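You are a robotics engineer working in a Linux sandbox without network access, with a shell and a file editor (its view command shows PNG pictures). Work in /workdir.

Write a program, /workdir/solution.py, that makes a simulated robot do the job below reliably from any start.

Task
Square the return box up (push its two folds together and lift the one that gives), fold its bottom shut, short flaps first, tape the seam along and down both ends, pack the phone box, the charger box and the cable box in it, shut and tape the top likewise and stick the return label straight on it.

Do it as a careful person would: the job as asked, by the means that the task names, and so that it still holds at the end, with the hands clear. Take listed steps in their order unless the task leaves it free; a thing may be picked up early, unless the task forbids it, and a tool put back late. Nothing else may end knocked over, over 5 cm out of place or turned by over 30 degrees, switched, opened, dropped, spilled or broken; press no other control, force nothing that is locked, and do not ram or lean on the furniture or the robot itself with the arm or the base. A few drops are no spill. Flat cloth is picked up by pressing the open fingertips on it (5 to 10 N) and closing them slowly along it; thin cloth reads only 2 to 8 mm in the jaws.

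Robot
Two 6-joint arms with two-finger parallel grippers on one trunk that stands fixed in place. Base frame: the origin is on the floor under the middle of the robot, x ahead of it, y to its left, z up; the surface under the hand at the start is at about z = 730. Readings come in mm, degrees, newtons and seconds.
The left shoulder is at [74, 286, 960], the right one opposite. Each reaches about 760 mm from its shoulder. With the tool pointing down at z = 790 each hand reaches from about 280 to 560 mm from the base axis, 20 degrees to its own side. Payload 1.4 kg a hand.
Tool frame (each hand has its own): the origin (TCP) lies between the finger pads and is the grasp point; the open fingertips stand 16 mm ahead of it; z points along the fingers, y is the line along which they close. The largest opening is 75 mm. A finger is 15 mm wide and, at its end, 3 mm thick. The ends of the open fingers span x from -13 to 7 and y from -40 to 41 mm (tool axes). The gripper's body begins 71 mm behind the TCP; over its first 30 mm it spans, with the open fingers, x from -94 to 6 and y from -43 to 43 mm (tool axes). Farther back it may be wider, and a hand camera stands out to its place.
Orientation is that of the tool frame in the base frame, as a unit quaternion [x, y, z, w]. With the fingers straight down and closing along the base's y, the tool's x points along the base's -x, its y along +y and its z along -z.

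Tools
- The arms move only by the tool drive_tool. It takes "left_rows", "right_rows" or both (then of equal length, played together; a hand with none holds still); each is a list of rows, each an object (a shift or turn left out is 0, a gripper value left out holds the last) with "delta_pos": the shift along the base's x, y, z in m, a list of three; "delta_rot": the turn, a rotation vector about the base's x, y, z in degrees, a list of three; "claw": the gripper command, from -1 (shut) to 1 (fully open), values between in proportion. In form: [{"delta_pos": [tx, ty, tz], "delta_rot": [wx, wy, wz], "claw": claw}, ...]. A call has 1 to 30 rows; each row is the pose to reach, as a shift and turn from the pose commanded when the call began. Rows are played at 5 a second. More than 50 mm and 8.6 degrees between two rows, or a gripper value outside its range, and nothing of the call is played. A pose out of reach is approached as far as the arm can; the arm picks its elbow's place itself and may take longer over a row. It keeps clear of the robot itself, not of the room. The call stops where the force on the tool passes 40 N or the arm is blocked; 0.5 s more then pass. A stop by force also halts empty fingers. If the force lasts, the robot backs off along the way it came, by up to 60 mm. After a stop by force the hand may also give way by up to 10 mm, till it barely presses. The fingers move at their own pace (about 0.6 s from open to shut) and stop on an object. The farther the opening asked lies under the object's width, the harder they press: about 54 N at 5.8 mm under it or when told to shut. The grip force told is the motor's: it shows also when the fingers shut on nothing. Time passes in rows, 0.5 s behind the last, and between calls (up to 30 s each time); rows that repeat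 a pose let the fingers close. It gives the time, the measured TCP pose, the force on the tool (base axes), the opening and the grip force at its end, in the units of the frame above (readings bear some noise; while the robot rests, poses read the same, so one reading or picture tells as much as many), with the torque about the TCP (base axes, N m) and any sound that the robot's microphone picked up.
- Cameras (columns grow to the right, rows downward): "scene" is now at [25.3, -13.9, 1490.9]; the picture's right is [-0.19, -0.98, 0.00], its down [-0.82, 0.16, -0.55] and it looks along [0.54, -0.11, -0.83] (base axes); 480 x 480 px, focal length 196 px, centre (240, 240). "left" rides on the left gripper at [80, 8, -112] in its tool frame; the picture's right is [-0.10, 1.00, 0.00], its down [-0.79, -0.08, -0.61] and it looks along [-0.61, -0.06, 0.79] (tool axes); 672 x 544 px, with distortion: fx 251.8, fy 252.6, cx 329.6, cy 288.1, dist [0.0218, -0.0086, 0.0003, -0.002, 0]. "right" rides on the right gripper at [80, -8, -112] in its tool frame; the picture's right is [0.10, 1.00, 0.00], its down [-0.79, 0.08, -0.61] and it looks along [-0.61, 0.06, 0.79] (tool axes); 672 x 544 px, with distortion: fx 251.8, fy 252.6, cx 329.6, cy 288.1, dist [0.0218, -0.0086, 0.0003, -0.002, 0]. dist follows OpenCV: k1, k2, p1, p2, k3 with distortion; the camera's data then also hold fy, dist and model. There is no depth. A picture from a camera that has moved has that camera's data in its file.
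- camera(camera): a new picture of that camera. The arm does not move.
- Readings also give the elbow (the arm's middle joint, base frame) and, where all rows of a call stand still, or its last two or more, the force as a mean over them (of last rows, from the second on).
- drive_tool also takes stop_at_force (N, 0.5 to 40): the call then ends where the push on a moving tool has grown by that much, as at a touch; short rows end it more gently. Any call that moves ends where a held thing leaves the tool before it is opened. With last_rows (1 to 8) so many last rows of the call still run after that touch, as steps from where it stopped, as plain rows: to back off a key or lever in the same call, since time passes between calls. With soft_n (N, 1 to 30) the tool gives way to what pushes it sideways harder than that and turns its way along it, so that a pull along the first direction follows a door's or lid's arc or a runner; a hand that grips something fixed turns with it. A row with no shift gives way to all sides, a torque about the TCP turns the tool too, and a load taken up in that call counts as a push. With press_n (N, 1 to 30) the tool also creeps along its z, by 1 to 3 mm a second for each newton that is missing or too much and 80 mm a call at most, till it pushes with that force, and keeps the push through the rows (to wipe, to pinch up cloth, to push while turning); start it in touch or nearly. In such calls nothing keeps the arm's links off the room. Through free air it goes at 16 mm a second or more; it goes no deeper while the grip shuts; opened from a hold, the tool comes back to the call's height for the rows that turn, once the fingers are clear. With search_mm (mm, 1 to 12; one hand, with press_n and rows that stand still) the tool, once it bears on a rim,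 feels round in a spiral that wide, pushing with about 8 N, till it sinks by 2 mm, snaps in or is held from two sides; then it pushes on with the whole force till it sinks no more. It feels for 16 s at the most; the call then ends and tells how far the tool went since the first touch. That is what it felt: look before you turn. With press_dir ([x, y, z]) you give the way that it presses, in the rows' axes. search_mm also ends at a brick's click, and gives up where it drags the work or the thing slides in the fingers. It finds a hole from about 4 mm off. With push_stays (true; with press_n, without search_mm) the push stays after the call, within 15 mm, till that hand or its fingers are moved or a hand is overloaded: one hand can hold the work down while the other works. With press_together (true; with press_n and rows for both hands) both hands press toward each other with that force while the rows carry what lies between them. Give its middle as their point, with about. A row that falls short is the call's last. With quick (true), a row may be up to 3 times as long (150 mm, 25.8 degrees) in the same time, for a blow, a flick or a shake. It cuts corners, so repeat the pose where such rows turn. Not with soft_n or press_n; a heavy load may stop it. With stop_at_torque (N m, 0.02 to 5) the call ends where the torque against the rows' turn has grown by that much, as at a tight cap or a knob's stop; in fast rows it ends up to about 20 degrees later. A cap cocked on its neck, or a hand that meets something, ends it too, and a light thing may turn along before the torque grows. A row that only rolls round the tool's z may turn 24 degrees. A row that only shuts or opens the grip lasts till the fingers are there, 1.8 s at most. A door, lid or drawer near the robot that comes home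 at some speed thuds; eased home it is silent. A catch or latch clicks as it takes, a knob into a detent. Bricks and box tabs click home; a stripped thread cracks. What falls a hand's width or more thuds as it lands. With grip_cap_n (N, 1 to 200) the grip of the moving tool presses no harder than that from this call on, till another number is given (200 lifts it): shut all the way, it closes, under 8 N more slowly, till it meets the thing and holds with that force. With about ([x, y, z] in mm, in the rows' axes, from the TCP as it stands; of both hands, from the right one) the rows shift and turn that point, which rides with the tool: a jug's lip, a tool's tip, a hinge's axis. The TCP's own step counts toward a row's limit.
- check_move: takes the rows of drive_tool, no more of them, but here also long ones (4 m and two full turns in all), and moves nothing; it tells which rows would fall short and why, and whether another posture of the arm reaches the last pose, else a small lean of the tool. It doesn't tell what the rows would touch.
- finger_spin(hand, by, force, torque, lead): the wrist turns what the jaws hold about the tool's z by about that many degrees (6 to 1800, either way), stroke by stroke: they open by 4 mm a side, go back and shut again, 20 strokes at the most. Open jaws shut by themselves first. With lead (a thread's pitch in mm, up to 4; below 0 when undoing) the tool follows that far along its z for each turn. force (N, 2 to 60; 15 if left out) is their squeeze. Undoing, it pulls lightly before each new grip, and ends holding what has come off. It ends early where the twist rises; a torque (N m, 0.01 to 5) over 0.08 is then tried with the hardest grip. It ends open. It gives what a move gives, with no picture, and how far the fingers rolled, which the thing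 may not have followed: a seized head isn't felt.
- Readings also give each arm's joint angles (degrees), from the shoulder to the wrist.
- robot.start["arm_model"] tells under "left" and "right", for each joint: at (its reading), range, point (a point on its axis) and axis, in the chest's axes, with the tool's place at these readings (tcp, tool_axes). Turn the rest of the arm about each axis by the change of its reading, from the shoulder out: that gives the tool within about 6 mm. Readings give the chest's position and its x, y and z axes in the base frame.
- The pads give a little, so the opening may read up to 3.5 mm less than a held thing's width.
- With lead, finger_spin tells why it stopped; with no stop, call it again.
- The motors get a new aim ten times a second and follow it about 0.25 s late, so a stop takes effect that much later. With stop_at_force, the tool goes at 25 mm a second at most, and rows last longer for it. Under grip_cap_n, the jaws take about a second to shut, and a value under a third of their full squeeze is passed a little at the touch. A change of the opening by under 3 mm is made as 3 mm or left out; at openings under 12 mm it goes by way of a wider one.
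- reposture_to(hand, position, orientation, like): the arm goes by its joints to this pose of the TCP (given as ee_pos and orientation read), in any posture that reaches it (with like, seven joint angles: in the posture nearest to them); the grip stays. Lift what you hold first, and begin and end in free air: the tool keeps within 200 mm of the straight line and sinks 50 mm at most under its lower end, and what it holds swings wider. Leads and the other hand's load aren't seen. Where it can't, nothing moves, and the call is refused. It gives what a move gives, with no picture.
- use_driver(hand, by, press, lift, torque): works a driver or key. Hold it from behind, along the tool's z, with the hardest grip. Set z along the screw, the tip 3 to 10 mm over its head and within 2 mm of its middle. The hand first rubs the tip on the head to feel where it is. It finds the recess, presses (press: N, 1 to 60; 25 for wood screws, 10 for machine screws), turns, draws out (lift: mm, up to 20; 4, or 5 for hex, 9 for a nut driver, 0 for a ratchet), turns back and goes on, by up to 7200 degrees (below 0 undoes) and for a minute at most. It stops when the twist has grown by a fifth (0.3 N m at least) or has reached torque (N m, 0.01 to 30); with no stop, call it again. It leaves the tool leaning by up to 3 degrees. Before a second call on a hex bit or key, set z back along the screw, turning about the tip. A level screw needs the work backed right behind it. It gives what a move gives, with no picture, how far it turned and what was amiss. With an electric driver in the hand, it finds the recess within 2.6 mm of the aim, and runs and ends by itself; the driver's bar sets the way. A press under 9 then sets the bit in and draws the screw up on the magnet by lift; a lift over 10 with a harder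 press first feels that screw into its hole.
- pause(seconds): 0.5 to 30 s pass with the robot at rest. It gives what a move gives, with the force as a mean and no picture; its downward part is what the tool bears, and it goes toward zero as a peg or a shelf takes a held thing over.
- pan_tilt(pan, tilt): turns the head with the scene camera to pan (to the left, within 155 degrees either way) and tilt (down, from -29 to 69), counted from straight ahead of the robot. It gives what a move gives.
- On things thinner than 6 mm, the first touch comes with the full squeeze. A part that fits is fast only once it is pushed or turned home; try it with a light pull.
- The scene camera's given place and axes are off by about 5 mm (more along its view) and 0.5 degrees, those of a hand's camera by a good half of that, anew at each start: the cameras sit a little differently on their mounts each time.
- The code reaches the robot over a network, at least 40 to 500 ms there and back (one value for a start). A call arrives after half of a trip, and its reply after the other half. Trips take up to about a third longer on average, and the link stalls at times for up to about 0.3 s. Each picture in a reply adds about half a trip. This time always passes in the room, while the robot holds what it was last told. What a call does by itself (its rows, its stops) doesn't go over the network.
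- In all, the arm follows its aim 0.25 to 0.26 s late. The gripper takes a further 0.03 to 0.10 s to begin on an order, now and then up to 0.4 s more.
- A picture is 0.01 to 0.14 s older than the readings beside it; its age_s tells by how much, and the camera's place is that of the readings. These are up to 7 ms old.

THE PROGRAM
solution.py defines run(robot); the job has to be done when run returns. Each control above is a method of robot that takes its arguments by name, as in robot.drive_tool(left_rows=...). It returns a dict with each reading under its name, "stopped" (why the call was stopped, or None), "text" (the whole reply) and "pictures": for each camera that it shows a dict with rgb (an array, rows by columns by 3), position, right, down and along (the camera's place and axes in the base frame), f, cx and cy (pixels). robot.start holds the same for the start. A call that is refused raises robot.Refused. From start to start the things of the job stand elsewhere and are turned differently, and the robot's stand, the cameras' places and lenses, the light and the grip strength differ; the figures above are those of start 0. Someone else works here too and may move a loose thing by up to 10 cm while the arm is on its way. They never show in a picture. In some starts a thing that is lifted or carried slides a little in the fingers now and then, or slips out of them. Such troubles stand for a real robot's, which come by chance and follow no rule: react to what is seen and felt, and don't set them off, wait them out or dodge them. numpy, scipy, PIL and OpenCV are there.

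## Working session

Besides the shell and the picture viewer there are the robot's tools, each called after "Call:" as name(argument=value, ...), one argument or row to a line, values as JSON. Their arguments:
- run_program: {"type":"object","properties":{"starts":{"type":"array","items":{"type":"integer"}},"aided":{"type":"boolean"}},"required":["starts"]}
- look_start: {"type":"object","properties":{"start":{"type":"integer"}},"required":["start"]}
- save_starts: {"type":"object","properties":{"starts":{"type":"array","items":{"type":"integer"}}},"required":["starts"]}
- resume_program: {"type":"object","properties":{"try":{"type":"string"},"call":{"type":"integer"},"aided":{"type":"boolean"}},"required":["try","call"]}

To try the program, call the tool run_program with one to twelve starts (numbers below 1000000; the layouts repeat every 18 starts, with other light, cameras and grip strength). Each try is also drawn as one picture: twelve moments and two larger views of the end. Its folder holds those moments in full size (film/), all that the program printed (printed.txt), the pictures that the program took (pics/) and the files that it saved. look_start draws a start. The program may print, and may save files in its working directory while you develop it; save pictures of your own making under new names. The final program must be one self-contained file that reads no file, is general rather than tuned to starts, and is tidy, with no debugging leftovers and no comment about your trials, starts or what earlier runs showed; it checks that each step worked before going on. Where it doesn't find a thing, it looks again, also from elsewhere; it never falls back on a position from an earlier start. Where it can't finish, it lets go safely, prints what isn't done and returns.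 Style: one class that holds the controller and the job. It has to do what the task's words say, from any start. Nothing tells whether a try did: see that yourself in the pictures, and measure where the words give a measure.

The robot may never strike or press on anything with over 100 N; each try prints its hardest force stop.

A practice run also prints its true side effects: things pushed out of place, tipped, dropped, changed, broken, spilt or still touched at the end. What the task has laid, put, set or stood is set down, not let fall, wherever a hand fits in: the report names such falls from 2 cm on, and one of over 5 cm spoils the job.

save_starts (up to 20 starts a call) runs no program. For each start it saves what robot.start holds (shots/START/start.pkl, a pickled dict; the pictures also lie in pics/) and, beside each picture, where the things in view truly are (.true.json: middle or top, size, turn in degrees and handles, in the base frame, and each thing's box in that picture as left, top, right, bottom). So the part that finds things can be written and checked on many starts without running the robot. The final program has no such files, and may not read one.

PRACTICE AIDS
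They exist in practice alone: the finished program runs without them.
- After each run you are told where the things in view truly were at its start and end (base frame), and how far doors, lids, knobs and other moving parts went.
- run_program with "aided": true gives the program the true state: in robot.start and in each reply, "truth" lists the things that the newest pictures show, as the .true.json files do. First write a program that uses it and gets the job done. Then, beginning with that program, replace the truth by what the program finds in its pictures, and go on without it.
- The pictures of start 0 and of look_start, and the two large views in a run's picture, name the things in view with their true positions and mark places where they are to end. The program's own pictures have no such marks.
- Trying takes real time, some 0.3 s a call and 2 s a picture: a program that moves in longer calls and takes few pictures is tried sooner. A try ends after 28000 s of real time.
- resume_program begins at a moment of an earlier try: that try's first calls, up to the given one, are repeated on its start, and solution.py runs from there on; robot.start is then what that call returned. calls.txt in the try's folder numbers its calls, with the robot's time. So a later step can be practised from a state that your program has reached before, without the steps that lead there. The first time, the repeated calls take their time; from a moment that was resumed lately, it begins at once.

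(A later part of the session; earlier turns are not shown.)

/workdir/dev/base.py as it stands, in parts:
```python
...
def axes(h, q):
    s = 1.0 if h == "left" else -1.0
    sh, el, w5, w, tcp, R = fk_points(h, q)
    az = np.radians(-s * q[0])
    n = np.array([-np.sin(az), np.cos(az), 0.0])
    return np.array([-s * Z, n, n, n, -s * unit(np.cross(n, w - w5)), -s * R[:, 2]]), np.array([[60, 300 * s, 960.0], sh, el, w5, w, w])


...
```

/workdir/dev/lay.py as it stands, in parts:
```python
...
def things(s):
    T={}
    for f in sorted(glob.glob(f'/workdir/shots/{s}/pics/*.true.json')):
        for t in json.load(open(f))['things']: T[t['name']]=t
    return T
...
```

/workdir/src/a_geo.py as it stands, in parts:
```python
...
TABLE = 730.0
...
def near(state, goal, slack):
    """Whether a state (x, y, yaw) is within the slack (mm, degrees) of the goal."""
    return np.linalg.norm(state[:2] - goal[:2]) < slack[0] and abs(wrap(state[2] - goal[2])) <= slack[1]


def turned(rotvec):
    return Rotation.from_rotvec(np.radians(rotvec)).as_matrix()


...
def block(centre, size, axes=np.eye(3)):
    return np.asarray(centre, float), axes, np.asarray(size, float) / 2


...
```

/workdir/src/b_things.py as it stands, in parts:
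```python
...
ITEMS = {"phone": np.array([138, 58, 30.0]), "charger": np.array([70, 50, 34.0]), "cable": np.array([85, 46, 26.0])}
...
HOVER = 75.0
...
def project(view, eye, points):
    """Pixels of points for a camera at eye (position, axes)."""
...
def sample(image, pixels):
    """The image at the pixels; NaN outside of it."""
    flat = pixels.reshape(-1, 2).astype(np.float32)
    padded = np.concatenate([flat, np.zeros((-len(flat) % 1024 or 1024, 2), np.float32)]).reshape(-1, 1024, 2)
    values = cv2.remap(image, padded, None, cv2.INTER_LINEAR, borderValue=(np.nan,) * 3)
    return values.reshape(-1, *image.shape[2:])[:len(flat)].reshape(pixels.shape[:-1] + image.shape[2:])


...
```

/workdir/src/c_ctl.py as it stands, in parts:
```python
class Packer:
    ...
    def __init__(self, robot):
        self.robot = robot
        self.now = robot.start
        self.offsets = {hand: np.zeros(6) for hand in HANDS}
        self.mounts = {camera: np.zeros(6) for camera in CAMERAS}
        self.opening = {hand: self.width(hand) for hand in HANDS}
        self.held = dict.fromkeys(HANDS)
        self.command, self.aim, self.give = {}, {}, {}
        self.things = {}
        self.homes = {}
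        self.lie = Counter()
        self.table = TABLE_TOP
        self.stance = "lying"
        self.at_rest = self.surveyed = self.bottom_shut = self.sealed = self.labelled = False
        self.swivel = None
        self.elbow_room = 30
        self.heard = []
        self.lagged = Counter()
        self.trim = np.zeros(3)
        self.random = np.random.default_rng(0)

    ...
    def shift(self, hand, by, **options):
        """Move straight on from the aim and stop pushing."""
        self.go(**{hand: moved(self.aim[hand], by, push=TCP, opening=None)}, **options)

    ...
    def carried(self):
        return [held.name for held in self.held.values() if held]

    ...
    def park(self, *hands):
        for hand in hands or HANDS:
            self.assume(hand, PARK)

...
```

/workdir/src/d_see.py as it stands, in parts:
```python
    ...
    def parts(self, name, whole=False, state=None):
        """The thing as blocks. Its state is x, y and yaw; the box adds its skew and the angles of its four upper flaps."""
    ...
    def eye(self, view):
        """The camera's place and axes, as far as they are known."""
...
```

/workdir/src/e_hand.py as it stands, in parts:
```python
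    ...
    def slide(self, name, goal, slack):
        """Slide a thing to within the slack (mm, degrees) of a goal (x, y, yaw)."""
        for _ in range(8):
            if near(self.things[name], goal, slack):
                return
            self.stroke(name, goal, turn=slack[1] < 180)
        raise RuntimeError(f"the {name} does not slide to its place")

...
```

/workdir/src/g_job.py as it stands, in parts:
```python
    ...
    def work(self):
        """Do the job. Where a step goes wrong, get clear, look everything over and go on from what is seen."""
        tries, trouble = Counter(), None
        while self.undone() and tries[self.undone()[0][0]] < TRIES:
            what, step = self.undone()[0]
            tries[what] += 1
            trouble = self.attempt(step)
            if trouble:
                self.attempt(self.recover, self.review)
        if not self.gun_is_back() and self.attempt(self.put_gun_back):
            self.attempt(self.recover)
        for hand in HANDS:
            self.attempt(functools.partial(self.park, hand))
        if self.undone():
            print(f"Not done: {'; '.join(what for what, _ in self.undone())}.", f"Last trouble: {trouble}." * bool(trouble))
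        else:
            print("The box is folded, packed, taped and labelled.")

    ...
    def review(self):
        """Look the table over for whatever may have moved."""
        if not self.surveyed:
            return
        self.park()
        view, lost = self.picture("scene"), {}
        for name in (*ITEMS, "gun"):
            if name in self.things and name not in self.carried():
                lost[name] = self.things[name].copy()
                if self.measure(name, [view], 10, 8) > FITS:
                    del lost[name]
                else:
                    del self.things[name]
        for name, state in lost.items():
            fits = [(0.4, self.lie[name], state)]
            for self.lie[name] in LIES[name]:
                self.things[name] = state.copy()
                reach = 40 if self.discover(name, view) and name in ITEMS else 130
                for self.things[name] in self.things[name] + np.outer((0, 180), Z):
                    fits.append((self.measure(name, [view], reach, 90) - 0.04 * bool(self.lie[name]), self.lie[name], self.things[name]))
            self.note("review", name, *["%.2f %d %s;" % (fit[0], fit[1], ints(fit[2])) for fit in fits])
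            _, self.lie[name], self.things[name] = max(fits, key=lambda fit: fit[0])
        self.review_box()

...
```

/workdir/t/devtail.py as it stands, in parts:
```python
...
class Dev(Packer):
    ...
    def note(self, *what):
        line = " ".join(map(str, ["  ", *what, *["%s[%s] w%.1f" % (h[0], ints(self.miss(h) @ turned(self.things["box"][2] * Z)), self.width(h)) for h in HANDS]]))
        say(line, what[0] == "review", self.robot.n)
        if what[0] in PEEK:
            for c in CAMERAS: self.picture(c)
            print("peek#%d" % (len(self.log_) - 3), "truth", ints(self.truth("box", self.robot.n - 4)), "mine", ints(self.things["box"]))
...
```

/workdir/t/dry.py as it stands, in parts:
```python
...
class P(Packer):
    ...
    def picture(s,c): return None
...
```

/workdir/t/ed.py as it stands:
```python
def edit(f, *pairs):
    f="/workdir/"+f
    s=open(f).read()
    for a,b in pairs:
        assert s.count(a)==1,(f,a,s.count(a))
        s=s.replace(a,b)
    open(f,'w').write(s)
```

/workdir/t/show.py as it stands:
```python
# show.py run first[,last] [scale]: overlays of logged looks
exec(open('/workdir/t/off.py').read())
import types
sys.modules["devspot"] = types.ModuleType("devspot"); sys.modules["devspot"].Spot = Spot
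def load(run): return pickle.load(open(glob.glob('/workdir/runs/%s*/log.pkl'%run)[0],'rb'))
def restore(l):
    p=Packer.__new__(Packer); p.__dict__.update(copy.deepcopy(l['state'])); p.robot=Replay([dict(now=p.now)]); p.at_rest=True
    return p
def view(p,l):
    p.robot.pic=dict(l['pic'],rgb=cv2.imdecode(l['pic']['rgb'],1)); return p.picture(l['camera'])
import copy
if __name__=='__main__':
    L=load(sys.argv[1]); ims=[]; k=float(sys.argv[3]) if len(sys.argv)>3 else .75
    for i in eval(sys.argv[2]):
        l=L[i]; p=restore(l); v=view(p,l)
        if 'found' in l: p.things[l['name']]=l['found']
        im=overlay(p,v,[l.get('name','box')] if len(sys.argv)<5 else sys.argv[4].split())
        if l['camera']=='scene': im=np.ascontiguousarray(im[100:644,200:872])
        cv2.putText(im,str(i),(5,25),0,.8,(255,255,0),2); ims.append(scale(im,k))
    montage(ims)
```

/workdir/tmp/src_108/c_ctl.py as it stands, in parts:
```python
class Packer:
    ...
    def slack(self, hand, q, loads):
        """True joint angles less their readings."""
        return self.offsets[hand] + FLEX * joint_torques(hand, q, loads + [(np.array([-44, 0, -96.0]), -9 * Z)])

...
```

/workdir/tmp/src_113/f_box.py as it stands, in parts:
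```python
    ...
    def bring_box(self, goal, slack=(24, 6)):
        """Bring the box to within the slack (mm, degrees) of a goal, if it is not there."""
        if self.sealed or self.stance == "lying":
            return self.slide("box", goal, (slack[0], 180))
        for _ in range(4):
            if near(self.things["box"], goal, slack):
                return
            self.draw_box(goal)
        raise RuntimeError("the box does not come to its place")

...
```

```bash
cd /workdir; sed -n 251,480p src/f_box.py
```

```text
        self.approach(left=hold(85, along=-80))
        self.go(step=15, left=[hold(60), hold(35)])
        self.go(left=[hold(35 - 33 * t, OPEN - 32 * t, 8 * t) for t in np.linspace(0, 1, 10)[1:]] + [hold(2, 39, 9), hold(2, 36, 10), hold(2, 32, 10.3)])
        self.note("hold")
        self.expect("left", 20, "the long flaps")
        self.set_flaps(left=92, right=92, near=88, far=88)

    def tape(self):
        """Lay one strip of tape up the right end, along the seam and down the left end, and cut it."""
        tail = 46 if self.bottom_shut else 57
        self.move_gun(GUN_STAND, (25, 8))
        self.take("gun", lambda: ("right", gun_grasp(-48, 0, 12, 0)))
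        self.shift("right", 200 * Z, step=20)
        self.trim[:] = 0
        self.travel("right", self.roller(-160, 44, -20))
        self.go(right=self.roller(-160, -26, -20))
        self.hold_longs()
        self.note("ready")
        self.look("gun", ["right"])
        if np.linalg.norm(self.things["gun"][:3]) > 10 or np.linalg.norm(self.things["gun"][3:]) > 6:
            raise RuntimeError("the tape gun has slid in the fingers")
        self.confirm_box()
        self.roll(-135, 2 - tail, -20, step=25)
        self.roll(-120, -tail, -20, rows=3)
        self.roll(-107, -tail, -20, 4.5, rows=8)
        for pose in ((-107, -30, -20, 4.5, -1), (-107, -14, -20, 4, -1), (-108, 0, -20, 2.5, -1), (-100, 15, -20, 1.2), (-86, 16, -18, 0.8), (-82, 13, -16, 0.8, 3.5)):
            self.roll(*pose, rows=4)
        self.roll(-72, 13, -15, 1, 5.5, rows=4, feel=Z)
        for pose in ((-40, 13, -10, 1, 6), (0, 13, -5, 1, 7)):
            self.roll(*pose, rows=3)
        aside = Spot(np.array([-40, 52, 6.0]), frame(sin(65) * heading(-40) - cos(65) * Z, -heading(-40)) @ turned(-45 * Z), opening=0)
        self.go(rows=6, left=self.aim["left"]._replace(push=TCP))
        self.shift("left", 30 * Z - 30 * heading(self.things["box"][2]))
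        self.go(left=self.rim(moved(aside, 35 * Z - 20 * X)))
        self.go(step=10, left=self.rim(above(aside, 4)))
        self.go(rows=2, left=[self.rim(aside._replace(push=-force * Z)) for force in (5, 9)])
        self.roll(45, 13, 15, 0, 6)
        self.roll(82, 13, 35, 0, 5, feel=Z)
        self.go(left=self.rim(aside._replace(push=-11 * Z - 2 * X)))
        for pose in ((100, 13, 37, 0, 3), (112, 4, 38, 0, 1.5), (113, -12, 42, -1, 1.5), (111, -20, 46, -4, 1.5)):
            self.roll(*pose, rows=3)
        self.roll(111, -30, 50, -6, 1.5, step=6)
        self.roll(111, -tail, 50, -6.5, 1.5, step=6)
        self.heard.clear()
        for tilt in (44, 38, 32):
            self.roll(110, -tail, tilt, -6.5, 1.2, turn=3)
            if "snap" in self.heard:
                break
        self.roll(130, 2 - tail, 32, rows=4)
        self.roll(122, 50, 15)
        self.go(rows=4, left=self.rim(aside))
        self.shift("left", 50 * Z - 20 * heading(self.things["box"][2]))
        self.go(right=self.roller(-100, 84, 0))
        self.travel("right", above(self.holding("right", GUN_STAND), 200))
        self.lower("right", GUN_STAND)
        self.shift("right", 110 * Z)

    def taped(self):
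        """Whether the cameras show tape all along the seam and well down both ends."""
        self.watch("left")
        self.assume("right", END_VIEW)
        self.look("box")
        views = [self.picture(camera) for camera in CAMERAS]
        faces = [(Z, [(along, 0, 6) for along in range(-90, 91, 15)])] + [(side * X, [(99 * side, 0, 6 - down) for down in (10, 18, 26, 34)]) for side in (-1, 1)]
        for normal, points in faces:
            middle, turn = pose_of(self.rim(Spot(TCP, np.eye(3), TCP)))
            points = middle + (np.array(points)[:, None] + np.outer((-52, 52, -9, 9), Y)) @ turn.T
            facing = [view for view in views if unit(self.eye(view)[0] - points.mean((0, 1))) @ turn @ normal > 0.35]
            orange = np.ma.masked_invalid([sample(view.tones, project(view, self.eye(view), points)) @ [1, -1, 0] for view in facing]).reshape(-1, len(points), 4)
            more = (orange[..., 2:] - orange[..., :2].mean(-1, keepdims=True)).mean(0).filled(0)
            self.note("tape", len(facing), more.min(1).round(2))
            if more.min() < 0.13:
                return False
        return True

    def seal(self):
        """Shut the creased flaps and tape them."""
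        if min(self.things["box"][6:]) < 80 or not self.taped():
            self.bring_box(TAPING + 6 * X, (18, 6))
            self.tape()
        if not self.taped():
            raise RuntimeError("the tape does not cover the seam and both ends")
        self.sealed, self.things["box"][3:] = True, 90

    # ------------------------------------------------------------ turning and packing
    def lay_down(self):
        """Hang the box between two fingertips near its open end, so that it swings over, and set it on its far wall."""
        def tips(share, height, away=0, squeeze=0):
            ahead, bear = cos(38) * Y - sin(38) * Z, 0.13 * squeeze * Z * (height > 102)
            aslant = frame(cos(24) * ahead - sin(24) * X, np.cross(ahead, X)) @ turned(12 * Z)
            level = turned(-14 * (1 - share) * Z) @ frame(sin(74) * X - cos(74) * Z, -X)
            left = Spot(-(99 + away) * X + height * Z, level, np.array([-11, 0, 16.0]), 0, bear + squeeze * X)
            right = Spot((99 + away) * X + height * Z, aslant, np.array([6, 3, 16.0]), 0, bear - squeeze * X)
            return [on(start + share * (LYING - start), spot) for spot in (left, right)]

        def play(pairs, **options):
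            self.go(left=[pair[0] for pair in pairs], right=[pair[1] for pair in pairs], **options)

        self.bring_box(TAPING + 14 * X, (22, 180))
        start = self.things["box"][:3] - 55 * heading(self.things["box"][2] + 90)
        self.approach(**dict(zip(HANDS, tips(0, 125, 42))))
        play([tips(0, 102 + rise, away) for rise, away in ((5, 28), (0, 15), (0, 8), (0, 2))], rows=2)
        play([tips(0, 102, 0, 5)] * 2, rows=5)
        self.note("hung")
        play([tips(share, np.interp(share, np.linspace(0, 1, 5), (102, 142, 169, 182, 179)), 0, 5) for share in np.linspace(0, 1, 17)[1:]], rows=2)
        play([tips(1, 128, 0, 5)], step=4)
        self.note("down")
        play([tips(1, 128)], rows=4)
        self.stance, self.bottom_shut, self.sealed = "lying", True, False
        self.things["box"] = np.r_[LYING + 14 * heading(LYING[2] + 90), 90, 0, 0, 0, 0]
        play([tips(1, 128 + rise, away) for rise, away in ((0, 15), (30, 30), (70, 45))])
        self.see_box()

    def pack(self, name):
        """Put an item into the open box."""
        def choose():
            grasp = self.packing_grasp(name)
            if not grasp:
                raise RuntimeError(f"the {name} cannot be taken where it lies")
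            return "left", grasp

        def place(turn):
            origin, axes = self.in_hand("left")
            return np.array([*self.rim(Spot(u * X + w * Y, axes)).point[:2], self.things["box"][2] + turn - bearing(axes[0])])

        def over(turn):
            return self.holding("left", place(turn), TABLE + 184)

        u, w, turns, floor = PACKING[name][2:]
        self.bring_box(FILLING, (13, 5))
        if not self.packing_grasp(name):
            self.clear_table()
        self.take(name, choose)
        self.shift("left", HOVER * Z, step=20)
        turn = max(turns, key=lambda turn: self.leeway("left", over(turn)))
        self.travel("left", over(turn))
        self.note("over")
        self.look("box")
        self.go(left=over(turn))
        self.lower("left", place(turn), TABLE + floor, ITEMS[name][1] + 8)
        self.note("packed")
        self.shift("left", (175 - floor) * Z, step=25)
        del self.things[name]

    # ------------------------------------------------------------ the label
    def label_fits(self, place, swivel):
        """Whether, with the box at this place and the fingers turned so far on the label, it can be peeled and stuck."""
        others = self.obstacles(but=["box", "label"])
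        return (self.can_reach("left", [self.rim(spot, place) for spot in laying(swivel)[::2]], self.obstacles(but=["box"]))
                and self.can_reach("right", [self.rim(dab(*pose), place) for pose in ((45, 24, 14), (39, 0, 60), (-45, 24, 14))], others)
                and self.can_reach("left", peeling(self.things["label"], swivel), others + self.parts("box", True, np.r_[place, self.things["box"][3:]])))

    def plan_label(self):
        """A place for the box and a turn of the fingers on the label that leave room for the errors of sliding."""
        state = self.things["box"]
        places = map(np.array, itertools.product(range(390, 500, 15), range(-330, -140, 20), state[2:3]))
        plans = sorted(itertools.product(places, range(-30, 31, 5)), key=lambda plan: np.linalg.norm(plan[0] - state[:3]) + 4 * abs(plan[1]))
        for place, swivel in plans:
            if all(self.label_fits(place + off, swivel) for off in (TCP, 12 * Y + 6 * Z, 12 * X, -12 * X - 6 * Z)) and self.room_round("box", [np.r_[place, state[3:]]]) > 25:
                return place
        raise RuntimeError("no hand can bring the label to the box")

    def peel_label(self):
        """Slide the box out of the way, pinch the end of the label that stands out from its feeder, and draw it off."""
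        self.see_box()
        self.look("label")
        for _ in range(5):
            swivels = [swivel for swivel in range(-30, 31, 5) if self.label_fits(self.things["box"][:3], swivel)]
            if not swivels:
                self.bring_box(self.plan_label(), (14, 180))
                self.watch()
                continue
            swivel = min(swivels[1:-1] or swivels, key=abs)
            self.travel("left", peeling(self.things["label"], swivel)[0])
            if self.look("label") < 15:
                break
        else:
            raise RuntimeError("the label is out of reach")
        path = peeling(self.things["label"], swivel)
        self.go(step=20, left=path[1])
        drift = -0.7 * self.miss("left")
        self.note("before")
        self.go(step=8, left=[moved(spot, drift) for spot in path[2:4]])
        self.note("in")
        if self.grip("left", 0) > 3:
            raise RuntimeError("the fingers missed the label")
        self.swivel, self.things["feeder"] = swivel, self.things.pop("label")
        self.go(step=8, left=path[4:])

    def lay_label(self):
        """Let the label's hanging end down on the box, pin it there and draw the fingers out from under it."""
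        self.travel("left", self.rim(laying(self.swivel)[0]))
        self.things["label"] = self.things["feeder"].copy()
        if self.measure("label", [self.picture("scene")], 10, 8) > FITS:
            self.swivel, self.things["label"] = None, self.things.pop("feeder")
            raise RuntimeError("the label has stayed on its feeder")
        del self.things["label"]
        self.look("box", ["scene", "right"])
        path = [self.rim(spot) for spot in laying(self.swivel)]
        self.go(left=path[1])
        drift = -0.7 * self.miss("left")
        self.note("over")
        self.go(step=5, turn=3, left=[moved(spot, drift) for spot in path[2:6]])
        self.note("laid")
        self.things["sticker"] = np.array([*self.rim(dab(0, 0)).point[:2], self.things["box"][2]])
        self.travel("right", self.rim(dab(39, 0, 60)))
        self.go(step=15, right=self.rim(dab(39, 0, 4)))
        self.go(rows=4, right=self.rim(dab(39, 0, 0, 5)))
        self.swivel = None
        self.go(rows=4, left=path[6])
        self.go(step=5, left=path[7:11])
        self.go(left=path[11])
        self.shift("right", 60 * Z)

    def press_label(self):
        """Press the label down all over, and see that it lies straight on the top."""
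        self.watch("left")
        self.travel("right", self.rim(dab(39, 0, 60)))
        places = ((39, 0), (0, 0), (-39, 0), (-45, -24), (-45, 24), (0, 24), (0, -24), (45, -24), (45, 24))
        self.go(rows=2, right=[self.rim(dab(*place, *touch)) for place in places for touch in ((14,), (2,), (0, 7), (0, 7), (2,), (14,))])
        self.shift("right", 60 * Z)
        self.see_box()
        self.look("sticker")
        self.labelled = near(self.things["sticker"], np.array([*self.rim(dab(0, 0)).point[:2], self.things["box"][2]]), (30, 8))
```

```bash
cd /workdir; rm -rf tmp/src_123; cp -r src tmp/src_123; cat > t/e1.py <<'EOF'
from ed import edit
edit('src/f_box.py',
('''        self.shift("left", HOVER * Z, step=20)
        turn = max(turns''','''        self.shift("left", HOVER * Z, step=20)
        self.hues[name] = np.ma.median(self.hues_on(*self.parts(name, whole=True)[0]), axis=0)
        turn = max(turns'''),
('''        self.shift("left", (175 - floor) * Z, step=25)
        del self.things[name]
''','''        self.shift("left", (175 - floor) * Z, step=25)
        if not self.in_box(name):
            raise RuntimeError(f"the {name} is not to be seen in the box")
        del self.things[name]

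    def hues_on(self, centre, axes, half):
        """The hues that the left hand's camera shows all over the top of a block."""
        view, top = self.picture("left"), np.array(list(itertools.product(*[np.linspace(-0.9, 0.9, 20)] * 2, [1])))
        return np.ma.masked_invalid(sample(view.tones, project(view, self.eye(view), centre + (top * half) @ axes.T))[:, :2])

    def in_box(self, name):
        """Whether the left hand, from over the box, sees in it the item that it has brought there."""
        box = self.things["box"]
        if name not in self.hues or not near(self.things[name], box, (120, 180)):
            return False
        hues = self.hues_on(*block((*box[:2], TABLE), (190, 140, 110), turned(box[2] * Z)))
        self.note("inbox", name, self.hues[name].round(2), [int((np.abs(hues - self.hues[name]).sum(1) < t).sum()) for t in (0.08, 0.12, 0.2, 0.3)])
        return (np.abs(hues - self.hues[name]).sum(1) < 0.15).sum() > 12
'''))
edit('src/c_ctl.py',('''        self.homes = {}
''','''        self.homes, self.hues = {}, {}
'''))
edit('src/g_job.py',('''        self.park()
        view, lost''','''        for name in ITEMS:
            if name in self.things and name not in self.carried() and self.in_box(name):
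                del self.things[name]
        self.park()
        view, lost'''))
EOF
PYTHONPATH=t python3 t/e1.py; cat t/devtail.py; cat t/dry.py | head -70
```

```text
import pickle, copy, time, traceback, glob
import sys, types, os
T0 = os.popen('date +%T').read().strip()
sys.modules["devspot"] = types.ModuleType("devspot"); sys.modules["devspot"].Spot = Spot; Spot.__module__ = "devspot"
np.set_printoptions(suppress=True, linewidth=220, precision=1)
PEEK, STOP = (), None
NAMES = dict(phone='phone box', charger='charger box', cable='cable box', label='return label', gun='red tape gun', sticker='return label', leaflet='box leaflet')


class Counting:
    def __init__(s, robot):
        s.r, s.n, s.T, s.start, s.Refused = robot, 0, {}, robot.start, robot.Refused
    def __getattr__(s, name):
        def call(**k):
            r = getattr(s.r, name)(**k)
            s.n += 1
            s.last = r
            odd = [(k, v) for k, v in r.items() if "out of reach" in k or k == "stopped" and v]
            if odd: say("  ! %d %s %s" % (s.n, name, str(odd)[:200]), True, s.n)
            for t in r.get("truth") or []:
                s.T[t["name"].replace("return box ", "")] = dict(t, n=s.n)
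            return r
        return call


FULL = []


def say(line, always=False, n=0):
    FULL.append("%d %s" % (n, line))
    if LOUD or always: print(line)


def ints(v):
    return " ".join("%d" % round(x) if np.isfinite(x) else "?" for x in np.ravel(v))


class Dev(Packer):
    gauge, troubles_ = None, 0
    def __init__(self, robot):
        super().__init__(Counting(robot))
        self.marks_, self.log_ = {}, []
    def state_(self):
        return {k: v for k, v in self.__dict__.items() if k not in ("robot", "marks_", "log_", "troubles_")}
    def mark(self, name):
        self.now = {k: v for k, v in self.now.items() if k not in ("pictures", "truth")}
        FULL.append("%d @ %s t%.0f %s" % (self.robot.n, name, self.now["time"], os.popen("date +%T").read().strip()))
        self.marks_[name] = copy.deepcopy((self.state_(), self.robot.n, self.robot.T))
        print("@", name, self.robot.n, end="\n" if LOUD else " ")
    def resume(self, run, name):
        state, self.robot.n, self.robot.T = pickle.load(open(glob.glob("/workdir/runs/%s/marks.pkl" % run)[0], "rb"))[name]
        self.__dict__.update(state); self.at_rest = False
    def note(self, *what):
        line = " ".join(map(str, ["  ", *what, *["%s[%s] w%.1f" % (h[0], ints(self.miss(h) @ turned(self.things["box"][2] * Z)), self.width(h)) for h in HANDS]]))
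        say(line, what[0] == "review", self.robot.n)
        if what[0] in PEEK:
            for c in CAMERAS: self.picture(c)
            print("peek#%d" % (len(self.log_) - 3), "truth", ints(self.truth("box", self.robot.n - 4)), "mine", ints(self.things["box"]))
    def picture(self, camera):
        view = super().picture(camera)
        self.now = {k: v for k, v in self.now.items() if k not in ("pictures", "truth")}
        self.log_.append(dict(camera=camera, pic=self.robot.last["pictures"][camera], n=self.robot.n, state=copy.deepcopy(self.state_())))
        return view
    def to_mine(self, p):
        p = np.array(p, float)
        return p if self.gauge is None else turned(self.gauge[2] * Z) @ p + [*self.gauge[:2], 0]
    def truth(self, name, since=0):
        T = {k: t for k, t in self.robot.T.items() if t["n"] > since}
        g = 0 if self.gauge is None else self.gauge[2]
        if name != "box":
            t = T.get(NAMES[name])
            return np.r_[self.to_mine(t["centre"])[:2], t["yaw"] + g] if t else np.full(3, np.nan)
        H = {k: (self.to_mine(t["pivot"]), t["now"]) for k, t in T.items() if "flap" in k and "pivot" in t}
        end = "top" if self.bottom_shut else "bottom"
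        P = lambda s: np.mean([H[k][0] for k in ("%s top flap" % s, "%s bottom flap" % s) if k in H] or [np.full(3, np.nan)], 0)
        F = lambda s: H.get("%s %s flap" % (s, end), (0, np.nan))[1]
        if self.stance == "standing":
            E = lambda s: H.get("%s %s flap" % (s, end), (P(s),))[0]
            sides = sorted(("left", "right"), key=lambda s: -E(s)[1]) + sorted(("front", "back"), key=lambda s: E(s) @ heading(self.things["box"][2] + 90))
            u, w = E(sides[1]) - E(sides[0]), E(sides[3]) - E(sides[2])
            return np.r_[np.nanmean([E(sides[0]) + u / 2, E(sides[2]) + w / 2], 0)[:2], bearing(u), wrap(bearing(w) - bearing(u)), [F(s) for s in sides]]
        if self.things["box"][3] < 10 and "return box" in T:
            t = T["return box"]
            return np.r_[self.to_mine(t["centre"] + 70 * heading(t["yaw"]))[:2], t["yaw"] + g]
        u, w = P("right") - P("left"), P("back") - P("front")
        return np.r_[(P("left") + u / 2)[:2], bearing(u), np.degrees(np.arctan2(w[2], w @ unit(u))), [F(s) for s in ("left", "right", "front", "back")]]
    def calibrate(self, views):
        tally = super().calibrate(views)
        names = [n for n in ("phone", "charger", "cable", "label", "gun") if n in self.things and np.isfinite(self.truth(n)[0])]
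        if names:
            A, B = np.array([self.truth(n)[:2] for n in names]), np.array([self.things[n][:2] for n in names])
            ok = np.linalg.norm(A - B, axis=1) < 30
            a, b = (A[ok] - A[ok].mean(0)) @ [1, 1j], (B[ok] - B[ok].mean(0)) @ [1, 1j]
            turn = np.degrees(np.angle((b * a.conj()).sum()))
            self.gauge = np.r_[B[ok].mean(0) - turned(turn * Z)[:2, :2] @ A[ok].mean(0), turn]
            print("gauge", self.gauge, "share %.2f" % np.divide(*sum(tally.values()).sum(0)))
        return tally
    def look(self, name, *a, **k):
        n, first, err, before = self.robot.n, len(self.log_), None, self.things[name].copy()
        try:
            return super().look(name, *a, **k)
        except RuntimeError as e:
            err = e
            raise
        finally:
            t, s = self.truth(name, n), self.things[name]
            for l in self.log_[first:]:
                l.update(name=name, truth=t, found=s.copy(), first=first, T=copy.deepcopy({k: v for k, v in self.robot.T.items() if v["n"] > n}))
            if name in self.carried():
                t = self.robot.T.get(NAMES[name]); c = self.parts(name, True)
                h = next(h for h in HANDS if self.held[h] and self.held[h].name == name)
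                o, a = self.in_hand(h); pos, ax = self.tool(h)
                mid = pos + ax @ (o + a @ (Z * (29 if name == "gun" else ITEMS[name][2] / 2)))
                say(" ".join(map(str, ["inhand#%d" % first, name, "FAIL" if err else "", s, "true-mine uwz", ints((self.to_mine(t["centre"]) - mid) @ turned(self.things["box"][2] * Z)) if t else "?", "| %.2f %d" % self.share])), err, n)
                t = s = before = np.zeros(3)
            d = s[:len(t)] - t
            d[2] = wrap(d[2], 360 if name == "gun" else 90 if name == "sticker" else 180)
            if name in self.carried(): pass
            else:
                say(" ".join(["look#%d" % first, name, "FAIL" if err else "", ints(s), "| err", ints(d), "| exp", ints((before - s)[:3]), "| %.2f %d" % self.share]), err or np.nanmax(np.r_[0, np.abs(d[:3])]) > 7 or np.abs(before - s)[:2].max() > 25, n)
    def attempt(self, *steps):
        name = getattr(steps[0], "__name__", None) or steps[0].args[0]
        if name not in ("recover", "left", "right"):
            key = name + str(sum(k.rstrip("0123456789") == name for k in self.marks_))
            self.mark(key)
            if key == STOP: raise KeyboardInterrupt
        trouble = super().attempt(*steps)
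        if trouble:
            print("TROUBLE", self.robot.n, repr(trouble), [f.name + ":%d" % f.lineno for f in traceback.extract_tb(trouble.__traceback__)][1:][-4:])
            self.troubles_ += 1
            if self.troubles_ > RETRY: raise KeyboardInterrupt
        return trouble


def run(robot):
    p = Dev(robot)
    if RESUME: p.resume(*RESUME)
    try:
        script(p)
    except (Exception, KeyboardInterrupt) as e:
        print("ERR", p.robot.n, repr(e), [(f.name, f.lineno) for f in traceback.extract_tb(e.__traceback__)][1:][-5:])
    finally:
        pickle.dump(p.marks_, open("marks.pkl", "wb"))
        open("full.txt", "w").write("\n".join(FULL))
        for l in p.log_: l["pic"] = dict(l["pic"], rgb=cv2.imencode(".png", np.asarray(l["pic"]["rgb"], np.uint8))[1])
        pickle.dump(p.log_, open("log.pkl", "wb"))
        print("end", p.robot.n, "t%.0f" % p.now["time"], "cpu %.0f" % time.process_time(), "pics", len(p.log_), T0, os.popen("date +%T").read().strip())

# dry run of the whole job with a perfect robot: margins by step
exec(open('off.py').read())
import traceback, multiprocessing, os
TRUE[10]['gun']=np.array([558,-683,-5.])
class P(Packer):
    def play(s,commands,**o):
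        where='/'.join(f.name for f in traceback.extract_stack() if f.name in dir(Packer) and f.name not in ('go','play','work','attempt','shift','approach','assume'))
        for rows in list(zip(*commands.values())):
            for h,r in zip(commands,rows): s.command[h]=r[:2]
            q={h:joints_for(BASES[h],*s.command[h]) for h in HANDS}
            b={h:arm_balls(BASES[h],q[h],hand_balls(s.opening[h])) for h in HANDS}
            for h in commands:
                s.rec(where,h[0]+' room',joint_room(q[h]),2)
                if np.isfinite(q[h]).all(): s.rec(where,h[0]+' trunk',gap(b[h],TRUNK),2)
            if np.isfinite([*q.values()]).all(): s.rec(where,'arms',apart(*b.values()),30)
    def rec(s,where,what,v,lim):
        if v<lim and v<s.worst.get((where,what),(99,))[0]: s.worst[where,what]=(round(float(v)),s.things['box'][:3].round().astype(int).tolist())
    def joints(s,h): return s.joints_at(h,s.aim[h])
    def width(s,h): return 0
    def look(s,name,*a):
        if name=='box' and s.stance=='lying' and s.things['box'][3]==85: s.things['box'][3]=s.rng.uniform(80,92)
        return 0
    def picture(s,c): return None
    def measure(s,*a): return 0
    def taped(s):
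        s.watch('left'); s.assume('right',END_VIEW); return True
    def miss(s,h): return TCP
    def where(s,h): return s.aim[h].point
    def grip(s,h,o,force=0):
        s.opening[h]=o
        return GRIPS[s.cur][0] if s.cur else 2
    def take(s,name,choose):
        s.cur=name
        try: return Packer.take(s,name,choose)
        finally: s.cur=None
    def bring_box(s,goal,slack=(25,8)):
        st=s.things['box']; r=s.rng
        if (np.asarray(goal[:2])==s.last).all(): return
        if s.shove and r.random()<.25:
            for _ in range(50):
                new=st.copy(); new[:3]+=r.uniform(50,100)*heading(r.uniform(0,360))+r.uniform(-12,12)*Z
                if s.room_round('box',[new])>10 and gap(balls_of(s.parts('box',True,new)),TRUNK)>10: break
            s.things['box']=st=new; s.text+=' shove %s'%new[:3].round()
            Packer.bring_box(s,goal,slack)
        for _ in range(50):
            new=st.copy(); new[:2]=goal[:2]+slack[0]*r.uniform(.6,1)*heading(r.uniform(0,360))[:2]
            new[2]=goal[2]+r.uniform(-1,1)*(slack[1] if slack[1]<180 else 8)
            if s.room_round('box',[new])>5: break
        s.things['box']=new
def one(a):
    s,seed,shove=a
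    L=log(s); p=Packer(Replay(L)); p.at_rest=True; p.aim={h:Spot(TCP,np.eye(3)) for h in HANDS}; v,=views_of(p,L,[0]); p.map_table(v); put(p,TRUE[s])
    p.__class__=P; p.text=''; p.worst={}; p.cur=None; p.shove=shove; p.last=0; p.rng=r=np.random.default_rng(seed*100+s); p.surveyed=True
    p.offsets={h:r.normal(*OFFSETS) for h in HANDS}
    for h in HANDS:
        p.aim[h]=Spot(*p.tool(h,PARK),TCP); p.give[h]=p.give_at(h,p.aim[h]); p.command[h]=tool_pose(BASES[h],PARK-p.give[h])
    try:
        while p.undone():
            what,step=p.undone()[0]; p.text=what+':'; step()
    except RuntimeError as e:
        print(s,seed,p.text,'ERR',e,p.things['box'][:3].round(),[f.name for f in traceback.extract_tb(e.__traceback__)][1:],flush=True)
    return p.worst
jobs=[(s,seed,len(sys.argv)>3) for s in eval(sys.argv[1]) for seed in eval(sys.argv[2])]
with multiprocessing.Pool(os.cpu_count()) as pool: R=pool.map(one,jobs,1)
for k in sorted({k for w in R for k in w}):
    v=sorted(w[k] for w in R if k in w); print(k,len(v),'of',len(R),v[:3])
```

```bash
cd /workdir; grep -n "@ " runs/113_start122/printed.txt | head -40; cat t/dbg.py
```

```text
1:@ survey0 0 gauge [ 0.8 -1.8  0.3] share 0.87
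2:@ square_up0 53 @ stand_up0 180 @ crease0 198 @ seal0 267 @ lay_down0 332 @ stand_up1 349 look#70 box  474 -133 -78 90 0 1 4 -2 | err 19 1 11 180 0 1 3 -2 | exp 1 1 1 | 0.97 69
3:@ phone0 367 @ charger0 384 @ cable0 401 @ crease1 418 @ seal1 503 @ peel_label0 569 @ lay_label0 602 @ press_label0 616 @ put_gun_back0 632 The box is folded, packed, taped and labelled.
exec(open('/workdir/t/show.py').read().split("if __name__")[0])
def marks(run): return pickle.load(open(glob.glob('/workdir/runs/%s*/marks.pkl'%run.replace('/.',''))[0] if '/.' not in run else '/workdir/runs/%s/marks.pkl'%run,'rb'))
def at(run,name):
    p=Packer.__new__(Packer); p.__dict__.update(marks(run)[name][0]); return p
```

```bash
cd /workdir; ./mk s1; cd t; sed -i "s/^    def picture(s,c): return None/    def picture(s,c): return None\n    def hues_on(s,*a): return np.zeros((4,2))\n    def in_box(s,n): return True/" dry.py; time timeout 500 python3 dry.py 'range(18)' '[0]' 2>&1 | tail -30; nproc
```

```text
2054 solution.py
2 0 pack the cable box: ERR the left hand cannot reach its aim [ 362.  -13. -120.] ['pack', 'travel']
14 0 fold the bottom shut: ERR the left hand cannot reach its aim [ 470. -226.  -56.] ['crease', 'crease_right', 'pinch', 'go']
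('__init__/__init__/crease/crease_right', 'arms') 17 of 18 [(6, [469, -226, -61]), (11, [501, -211, -69]), (16, [465, -221, -62])]
('__init__/__init__/crease/crease_right/press_short', 'arms') 17 of 18 [(3, [467, -231, -61]), (6, [495, -198, -57]), (10, [483, -234, -69])]
('__init__/__init__/crease/fold_long', 'arms') 17 of 18 [(2, [502, -213, -69]), (3, [483, -234, -69]), (7, [467, -221, -61])]
('__init__/__init__/crease/fold_long', 'l trunk') 1 of 18 [(2, [457, -193, -55])]
('__init__/__init__/crease/fold_long/pinch', 'arms') 14 of 18 [(2, [467, -231, -61]), (3, [502, -213, -69]), (5, [468, -229, -66])]
('__init__/__init__/crease/fold_long/travel', 'arms') 1 of 18 [(24, [467, -231, -61])]
('__init__/__init__/crease/fold_shorts', 'arms') 4 of 18 [(18, [467, -221, -61]), (25, [495, -198, -57]), (28, [475, -236, -56])]
('__init__/__init__/lay_down', 'l trunk') 3 of 18 [(-2, [420, -152, -42]), (0, [425, -169, -43]), (2, [421, -148, -42])]
('__init__/__init__/lay_label', 'l trunk') 1 of 18 [(1, [436, -181, -41])]
('__init__/__init__/pack', 'l room') 2 of 18 [(2, [353, -16, -122]), (2, [363, -14, -123])]
('__init__/__init__/pack/travel', 'l room') 2 of 18 [(2, [353, -16, -122]), (2, [363, -14, -123])]
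('__init__/__init__/seal/tape/roll', 'r trunk') 3 of 18 [(-21, [425, -140, -44]), (0, [424, -137, -50]), (1, [415, -146, -55])]
('__init__/__init__/square_up/slide/stroke/travel', 'arms') 1 of 18 [(20, [351, -142, -82])]
('__init__/__init__/stand_up', 'r trunk') 5 of 18 [(-10, [400, -25, -90]), (-3, [399, -32, -84]), (-1, [401, -28, -86])]
('__init__/__init__/stand_up/travel', 'r trunk') 1 of 18 [(-10, [400, -25, -90])]
2
real	4m27.946s
user	8m18.380s
sys	0m2.681s
```

```bash
cd /workdir; cat > t/e1.py <<'EOF'
from ed import edit
edit('src/f_box.py',
('''        """Bring the box to within the slack (mm, degrees) of a goal, if it is not there."""
        if self.sealed or self.stance == "lying":
            return self.slide("box", goal, (slack[0], 180))
        for _ in range(4):
            if near(self.things["box"], goal, slack):
                return
''','''        """Bring the box to within the slack (mm, degrees) of a goal, and closer for a step that keeps failing."""
        if self.sealed or self.stance == "lying":
            return self.slide("box", goal, (slack[0] * self.latitude, 180))
        for share in (self.latitude, 1, 1, 1):
            if near(self.things["box"], goal, np.multiply(slack, share)):
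                return
'''))
edit('src/c_ctl.py',('''        self.elbow_room = 30
''','''        self.elbow_room, self.latitude = 30, 1
'''))
edit('src/g_job.py',('''            tries[what] += 1
''','''            tries[what] += 1
            self.latitude = 0.5 if tries[what] in (3, 5) else 1
'''))
EOF
PYTHONPATH=t python3 t/e1.py; sed -i 's/^RESUME, LOUD, RETRY.*/RESUME, LOUD, RETRY, PEEK, STOP = None, False, 8, (), None/' t/s1.py; sed -i 's/say(line, what\[0\] == "review", self.robot.n)/say(line, what[0] in ("review", "inbox"), self.robot.n)/' t/devtail.py; ./mk s1; cat t/s1.py
```

```text
2055 solution.py

RESUME, LOUD, RETRY, PEEK, STOP = None, False, 8, (), None
def script(p):
    p.work()
```

Call:
run_program(
  starts=[1008,1009,1010,1011,1012,1013,1014,1015,1016,1017,1018,1019],
)

```text
start 1008: the program ran to its end; ended at 1532 s after 684 calls; force stops 0; side effects: none; picture: runs/124_start1008/film.png
truly, at the start (base frame, mm): return box middle [536.0, -292.0, 732.0], turned -90.0 degrees; phone box middle [428.0, 156.0, 745.0], turned 108.0 degrees; return box inside top [496.0, -292.0, 803.0], turned -90.0 degrees; charger box middle [393.0, -133.0, 747.0], turned 3.0 degrees; cable box middle [475.0, 35.0, 743.0], turned -9.0 degrees; return label middle [695.0, -27.0, 805.0], turned -95.0 degrees; return box left bottom flap middle [459.0, -267.0, 738.0], turned to 0.0 degrees (shut 90.0, open 0.0); return box front bottom flap middle [455.0, -292.0, 732.0], turned to 0.0 degrees (shut 90.0, open 0.0); return box left wall middle [536.0, -267.0, 738.0], turned to 2.0 degrees (shut 90.0, open 0.0); return box back bottom flap middle [454.0, -432.0, 741.0], turned to 0.0 degrees (shut 90.0, open 0.0); return box back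 wall middle [535.0, -432.0, 741.0], turned to 178.0 degrees (shut 90.0, open 0.0); return box left top flap middle [613.0, -267.0, 738.0], turned to 0.0 degrees (shut 90.0, open 0.0); return box front top flap middle [617.0, -292.0, 732.0], turned to 0.0 degrees (shut 90.0, open 0.0); return box back top flap middle [617.0, -432.0, 741.0], turned to 0.0 degrees (shut 90.0, open 0.0)
truly, at the end (base frame, mm): return box middle [483.0, -98.0, 777.0], turned -48.0 degrees; return label middle [451.0, -130.0, 825.0], turned -139.0 degrees; red tape gun middle [517.0, -648.0, 759.0], turned 6.0 degrees
truly, parts that move: return box left bottom flap turns from 90 (shut) to 0 (open) degrees: 0 at the start, 0 to 116.7 on the way, 89.7 at the end; return box front bottom flap turns from 90 (shut) to 0 (open) degrees: 0 at the start, -0.8 to 90.3 on the way, 90 at the end; return box left wall turns from 90 (shut) to 0 (open) degrees: 2 at the start, 2 to 135 on the way, 89.9 at the end; return box back bottom flap turns from 90 (shut) to 0 (open) degrees: 0 at the start, -28.5 to 90.3 on the way, 90 at the end; return box back wall turns from 90 (shut) to 0 (open) degrees: 178 at the start, 45 to 178 on the way, 90.1 at the end; return box left top flap turns from 90 (shut) to 0 (open) degrees: 0 at the start, 0 to 103.3 on the way, 89.7 at the end; return box front top flap turns from 90 (shut) to 0 (open) degrees: 0 at the start, -18.8 to 90 on the way, 90 at the end; return box back top flap turns from 90 (shut) to 0 (open) degrees: 0 at the start, -10.3 to 90.1 on the way, 89.8 at the end
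@ survey0 0 @ square_up0 53 @ stand_up0 182 solution.py:1984: RuntimeWarning: Mean of empty slice
  return np.r_[np.nanmean([E(sides[0]) + u / 2, E(sides[2]) + w / 2], 0)[:2], bearing(u), wrap(bearing(w) - bearing(u)), [F(s) for s in sides]]
@ crease0 200 @ seal0 269 @ lay_down0 334 @ stand_up1 351 @ phone0 369    inbox phone [0.05000000074505806 -0.029999999329447746] [115, 120, 121, 121] l[-2 1 -4] w66.0 r[1 -1 0] w25.9
@ charger0 390    inbox charger [-0.4699999988079071 0.3799999952316284] [11, 13, 26, 44] l[0 -2 -7] w58.3 r[1 -1 0] w25.9
@ cable0 411    inbox cable [0.46000000834465027 -0.699999988079071] [4, 4, 8, 22] l[0 0 -2] w54.0 r[1 -1 0] w25.9
TROUBLE 432 RuntimeError('the cable is not to be seen in the box') ['pack:1687']
   inbox cable [0.46000000834465027 -0.699999988079071] [3, 4, 11, 30] l[-1 0 2] w74.9 r[0 0 -1] w47.8
   review cable 0.40 0 332 -30 -209; 0.60 0 362 -30 -200; 0.60 0 362 -30 -20; 0.61 1 359 -21 -228; 0.61 1 359 -21 -48; 0.46 2 350 -34 -218; 0.46 2 350 -34 -38; l[2 1 1] w74.9 r[1 0 -1] w47.8
   review 0.92 s 90 -1 -1 -2 -2; 0.90 s 90 -2 -2 -2 -2; l[-1 0 1] w74.9 r[0 0 0] w47.8
@ cable1 450 TROUBLE 450 RuntimeError('no hand can slide the cable') ['clear_table:1224', 'topple:1215', 'stroke:1098', 'plan_slide:1150']
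   inbox cable [0.46000000834465027 -0.699999988079071] [14, 25, 62, 82] l[-1 0 -2] w74.9 r[-1 0 0] w69.8
   review 0.92 s 90 -3 0 -2 -1; 0.89 s 90 -3 0 -2 -1; l[-1 0 1] w74.9 r[-1 1 2] w69.8
@ crease1 468 @ seal1 554 @ peel_label0 620 @ lay_label0 638 @ press_label0 652 @ put_gun_back0 668 The box is folded, packed, taped and labelled.
end 684 t1532 cpu 60 pics 148 16:47:38 17:23:18

start 1009: the program ran to its end; ended at 1175 s after 649 calls; force stops 0; side effects: none; picture: runs/124_start1009/film.png
truly, at the start (base frame, mm): return box middle [358.0, -168.0, 732.0], turned -122.0 degrees; phone box middle [478.0, 89.0, 745.0], turned -159.0 degrees; return box inside top [325.0, -147.0, 803.0], turned -122.0 degrees; charger box middle [328.0, 98.0, 747.0], turned -152.0 degrees; cable box middle [525.0, 236.0, 743.0], turned -3.0 degrees; return label middle [622.0, 25.0, 805.0], turned -89.0 degrees; return box back bottom flap middle [215.0, -243.0, 741.0], turned to 0.0 degrees (shut 90.0, open 0.0); return box left bottom flap middle [306.0, -106.0, 738.0], turned to 0.0 degrees (shut 90.0, open 0.0); return box front bottom flap middle [289.0, -125.0, 732.0], turned to 0.0 degrees (shut 90.0, open 0.0); return box back wall middle [283.0, -286.0, 741.0], turned to 178.0 degrees (shut 90.0, open 0.0); return box left wall middle [371.0, -147.0, 738.0], turned to 2.0 degrees (shut 90.0, open 0.0); return box left top flap middle [437.0, -188.0, 738.0], turned to 0.0 degrees (shut 90.0, open 0.0); return box back top flap middle [352.0, -330.0, 741.0], turned to 0.0 degrees (shut 90.0, open 0.0); return box front top flap middle [427.0, -211.0, 732.0], turned to 0.0 degrees (shut 90.0, open 0.0)
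truly, at the end (base frame, mm): return box middle [485.0, -158.0, 777.0], turned -48.0 degrees; return label middle [455.0, -195.0, 825.0], turned -139.0 degrees; red tape gun middle [459.0, -548.0, 759.0], turned -10.0 degrees; return box back top flap middle [405.0, -230.0, 823.0], turned to 90.1 degrees (shut 90.0, open 0.0); return box back wall middle [378.0, -254.0, 777.0], turned to 90.2 degrees (shut 90.0, open 0.0); return box front top flap middle [459.0, -182.0, 823.0], turned to 90.2 degrees (shut 90.0, open 0.0)
truly, parts that move: return box back bottom flap turns from 90 (shut) to 0 (open) degrees: 0 at the start, -27.8 to 90.2 on the way, 90 at the end; return box left bottom flap turns from 90 (shut) to 0 (open) degrees: 0 at the start, 0 to 118 on the way, 89.7 at the end; return box front bottom flap turns from 90 (shut) to 0 (open) degrees: 0 at the start, -0.6 to 90.3 on the way, 90 at the end; return box back wall turns from 90 (shut) to 0 (open) degrees: 178 at the start, 45 to 178 on the way, 90.2 at the end; return box left wall turns from 90 (shut) to 0 (open) degrees: 2 at the start, 2 to 135 on the way, 89.8 at the end; return box left top flap turns from 90 (shut) to 0 (open) degrees: 0 at the start, 0 to 103.3 on the way, 89.9 at the end; return box back top flap turns from 90 (shut) to 0 (open) degrees: 0 at the start, -10.8 to 90.3 on the way, 90.1 at the end; return box front top flap turns from 90 (shut) to 0 (open) degrees: 0 at the start, -22.3 to 90.3 on the way, 90.2 at the end
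@ survey0 0 @ square_up0 53 @ stand_up0 154 solution.py:1984: RuntimeWarning: Mean of empty slice
  return np.r_[np.nanmean([E(sides[0]) + u / 2, E(sides[2]) + w / 2], 0)[:2], bearing(u), wrap(bearing(w) - bearing(u)), [F(s) for s in sides]]
@ crease0 172 @ seal0 241 @ lay_down0 306 @ stand_up1 323 @ phone0 341    inbox phone [0.05999999865889549 -0.03999999910593033] [92, 118, 125, 129] l[-1 0 -4] w65.9 r[0 1 2] w25.6
@ charger0 362    inbox charger [-0.36000001430511475 0.3400000035762787] [6, 9, 11, 26] l[-1 0 -5] w58.1 r[0 1 2] w25.6
TROUBLE 383 RuntimeError('the charger is not to be seen in the box') ['pack:1687']
   inbox charger [-0.36000001430511475 0.3400000035762787] [14, 15, 22, 27] l[0 -1 1] w75.1 r[-1 -1 0] w47.5
   review 0.90 s 90 0 -1 -1 0; 0.88 s 90 0 -1 -1 0; l[-1 0 -1] w75.1 r[0 -2 1] w47.5
@ cable0 401    inbox cable [0.4399999976158142 -0.6299999952316284] [5, 9, 23, 41] l[0 -1 -4] w54.0 r[0 -2 1] w47.5
@ crease1 422 @ seal1 506 @ peel_label0 570 @ lay_label0 603 @ press_label0 617 @ put_gun_back0 633 The box is folded, packed, taped and labelled.
end 649 t1174 cpu 52 pics 141 16:46:37 17:16:55

start 1010: the program ran to its end; ended at 1485 s after 673 calls; force stops 0; side effects: none; picture: runs/124_start1010/film.png
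truly, at the start (base frame, mm): return box middle [369.0, -13.0, 732.0], turned -125.0 degrees; phone box middle [421.0, 278.0, 745.0], turned -112.0 degrees; return box inside top [337.0, 10.0, 803.0], turned -125.0 degrees; charger box middle [587.0, -27.0, 747.0], turned -16.0 degrees; cable box middle [544.0, 250.0, 743.0], turned -77.0 degrees; return label middle [682.0, 88.0, 805.0], turned -92.0 degrees; return box left bottom flap middle [320.0, 53.0, 738.0], turned to 0.0 degrees (shut 90.0, open 0.0); return box front bottom flap middle [303.0, 34.0, 732.0], turned to 0.0 degrees (shut 90.0, open 0.0); return box left wall middle [384.0, 8.0, 738.0], turned to 2.0 degrees (shut 90.0, open 0.0); return box left top flap middle [447.0, -37.0, 738.0], turned to 0.0 degrees (shut 90.0, open 0.0); return box front top flap middle [436.0, -59.0, 732.0], turned to 0.0 degrees (shut 90.0, open 0.0); return box right top flap middle [337.0, -192.0, 734.0], turned to -0.0 degrees (shut 90.0, open 0.0); red tape gun middle [539.0, -512.0, 759.0], turned 33.0 degrees; return box back top flap middle [355.0, -174.0, 741.0], turned to 0.0 degrees (shut 90.0, open 0.0); return box back bottom flap middle [222.0, -80.0, 741.0], turned to 0.0 degrees (shut 90.0, open 0.0); return box right wall middle [274.0, -148.0, 734.0], turned to 2.0 degrees (shut 90.0, open 0.0)
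truly, at the end (base frame, mm): return box middle [485.0, -100.0, 777.0], turned -48.0 degrees; return label middle [452.0, -139.0, 825.0], turned -139.0 degrees; red tape gun middle [540.0, -516.0, 759.0], turned 34.0 degrees
truly, parts that move: return box left bottom flap turns from 90 (shut) to 0 (open) degrees: 0 at the start, 0 to 116.9 on the way, 89.7 at the end; return box front bottom flap turns from 90 (shut) to 0 (open) degrees: 0 at the start, -0.8 to 90.3 on the way, 90 at the end; return box left wall turns from 90 (shut) to 0 (open) degrees: 2 at the start, 2 to 135 on the way, 89.9 at the end; return box left top flap turns from 90 (shut) to 0 (open) degrees: 0 at the start, 0 to 103.3 on the way, 89.8 at the end; return box front top flap turns from 90 (shut) to 0 (open) degrees: 0 at the start, -21 to 90.3 on the way, 90.2 at the end; return box right top flap turns from 90 (shut) to 0 (open) degrees: -0 at the start, -0 to 105.8 on the way, 89.8 at the end; return box back top flap turns from 90 (shut) to 0 (open) degrees: 0 at the start, -11.1 to 90.3 on the way, 90.1 at the end; return box back bottom flap turns from 90 (shut) to 0 (open) degrees: 0 at the start, -28.2 to 90.3 on the way, 90 at the end
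@ survey0 0 @ square_up0 53 TROUBLE 58 RuntimeError('the fingers missed the charger') ['clear_table:1225', '<genexpr>:1225', 'set_aside:1193', 'take:1038']
   review charger 0.40 0 590 -28 -16; 1.00 0 640 -74 -15; 1.00 0 640 -74 165; 0.81 1 638 -74 -30; 0.81 1 638 -74 150; 0.79 2 627 -74 -34; 0.79 2 627 -74 146; l[-2 1 0] w22.1 r[0 0 -3] w75.1
   review 0.94 l 2 0 0 0 0; 0.91 l 2 0 0 0 0; l[0 -1 1] w22.1 r[1 1 2] w75.1
@ square_up1 74 @ stand_up0 171 solution.py:1984: RuntimeWarning: Mean of empty slice
  return np.r_[np.nanmean([E(sides[0]) + u / 2, E(sides[2]) + w / 2], 0)[:2], bearing(u), wrap(bearing(w) - bearing(u)), [F(s) for s in sides]]
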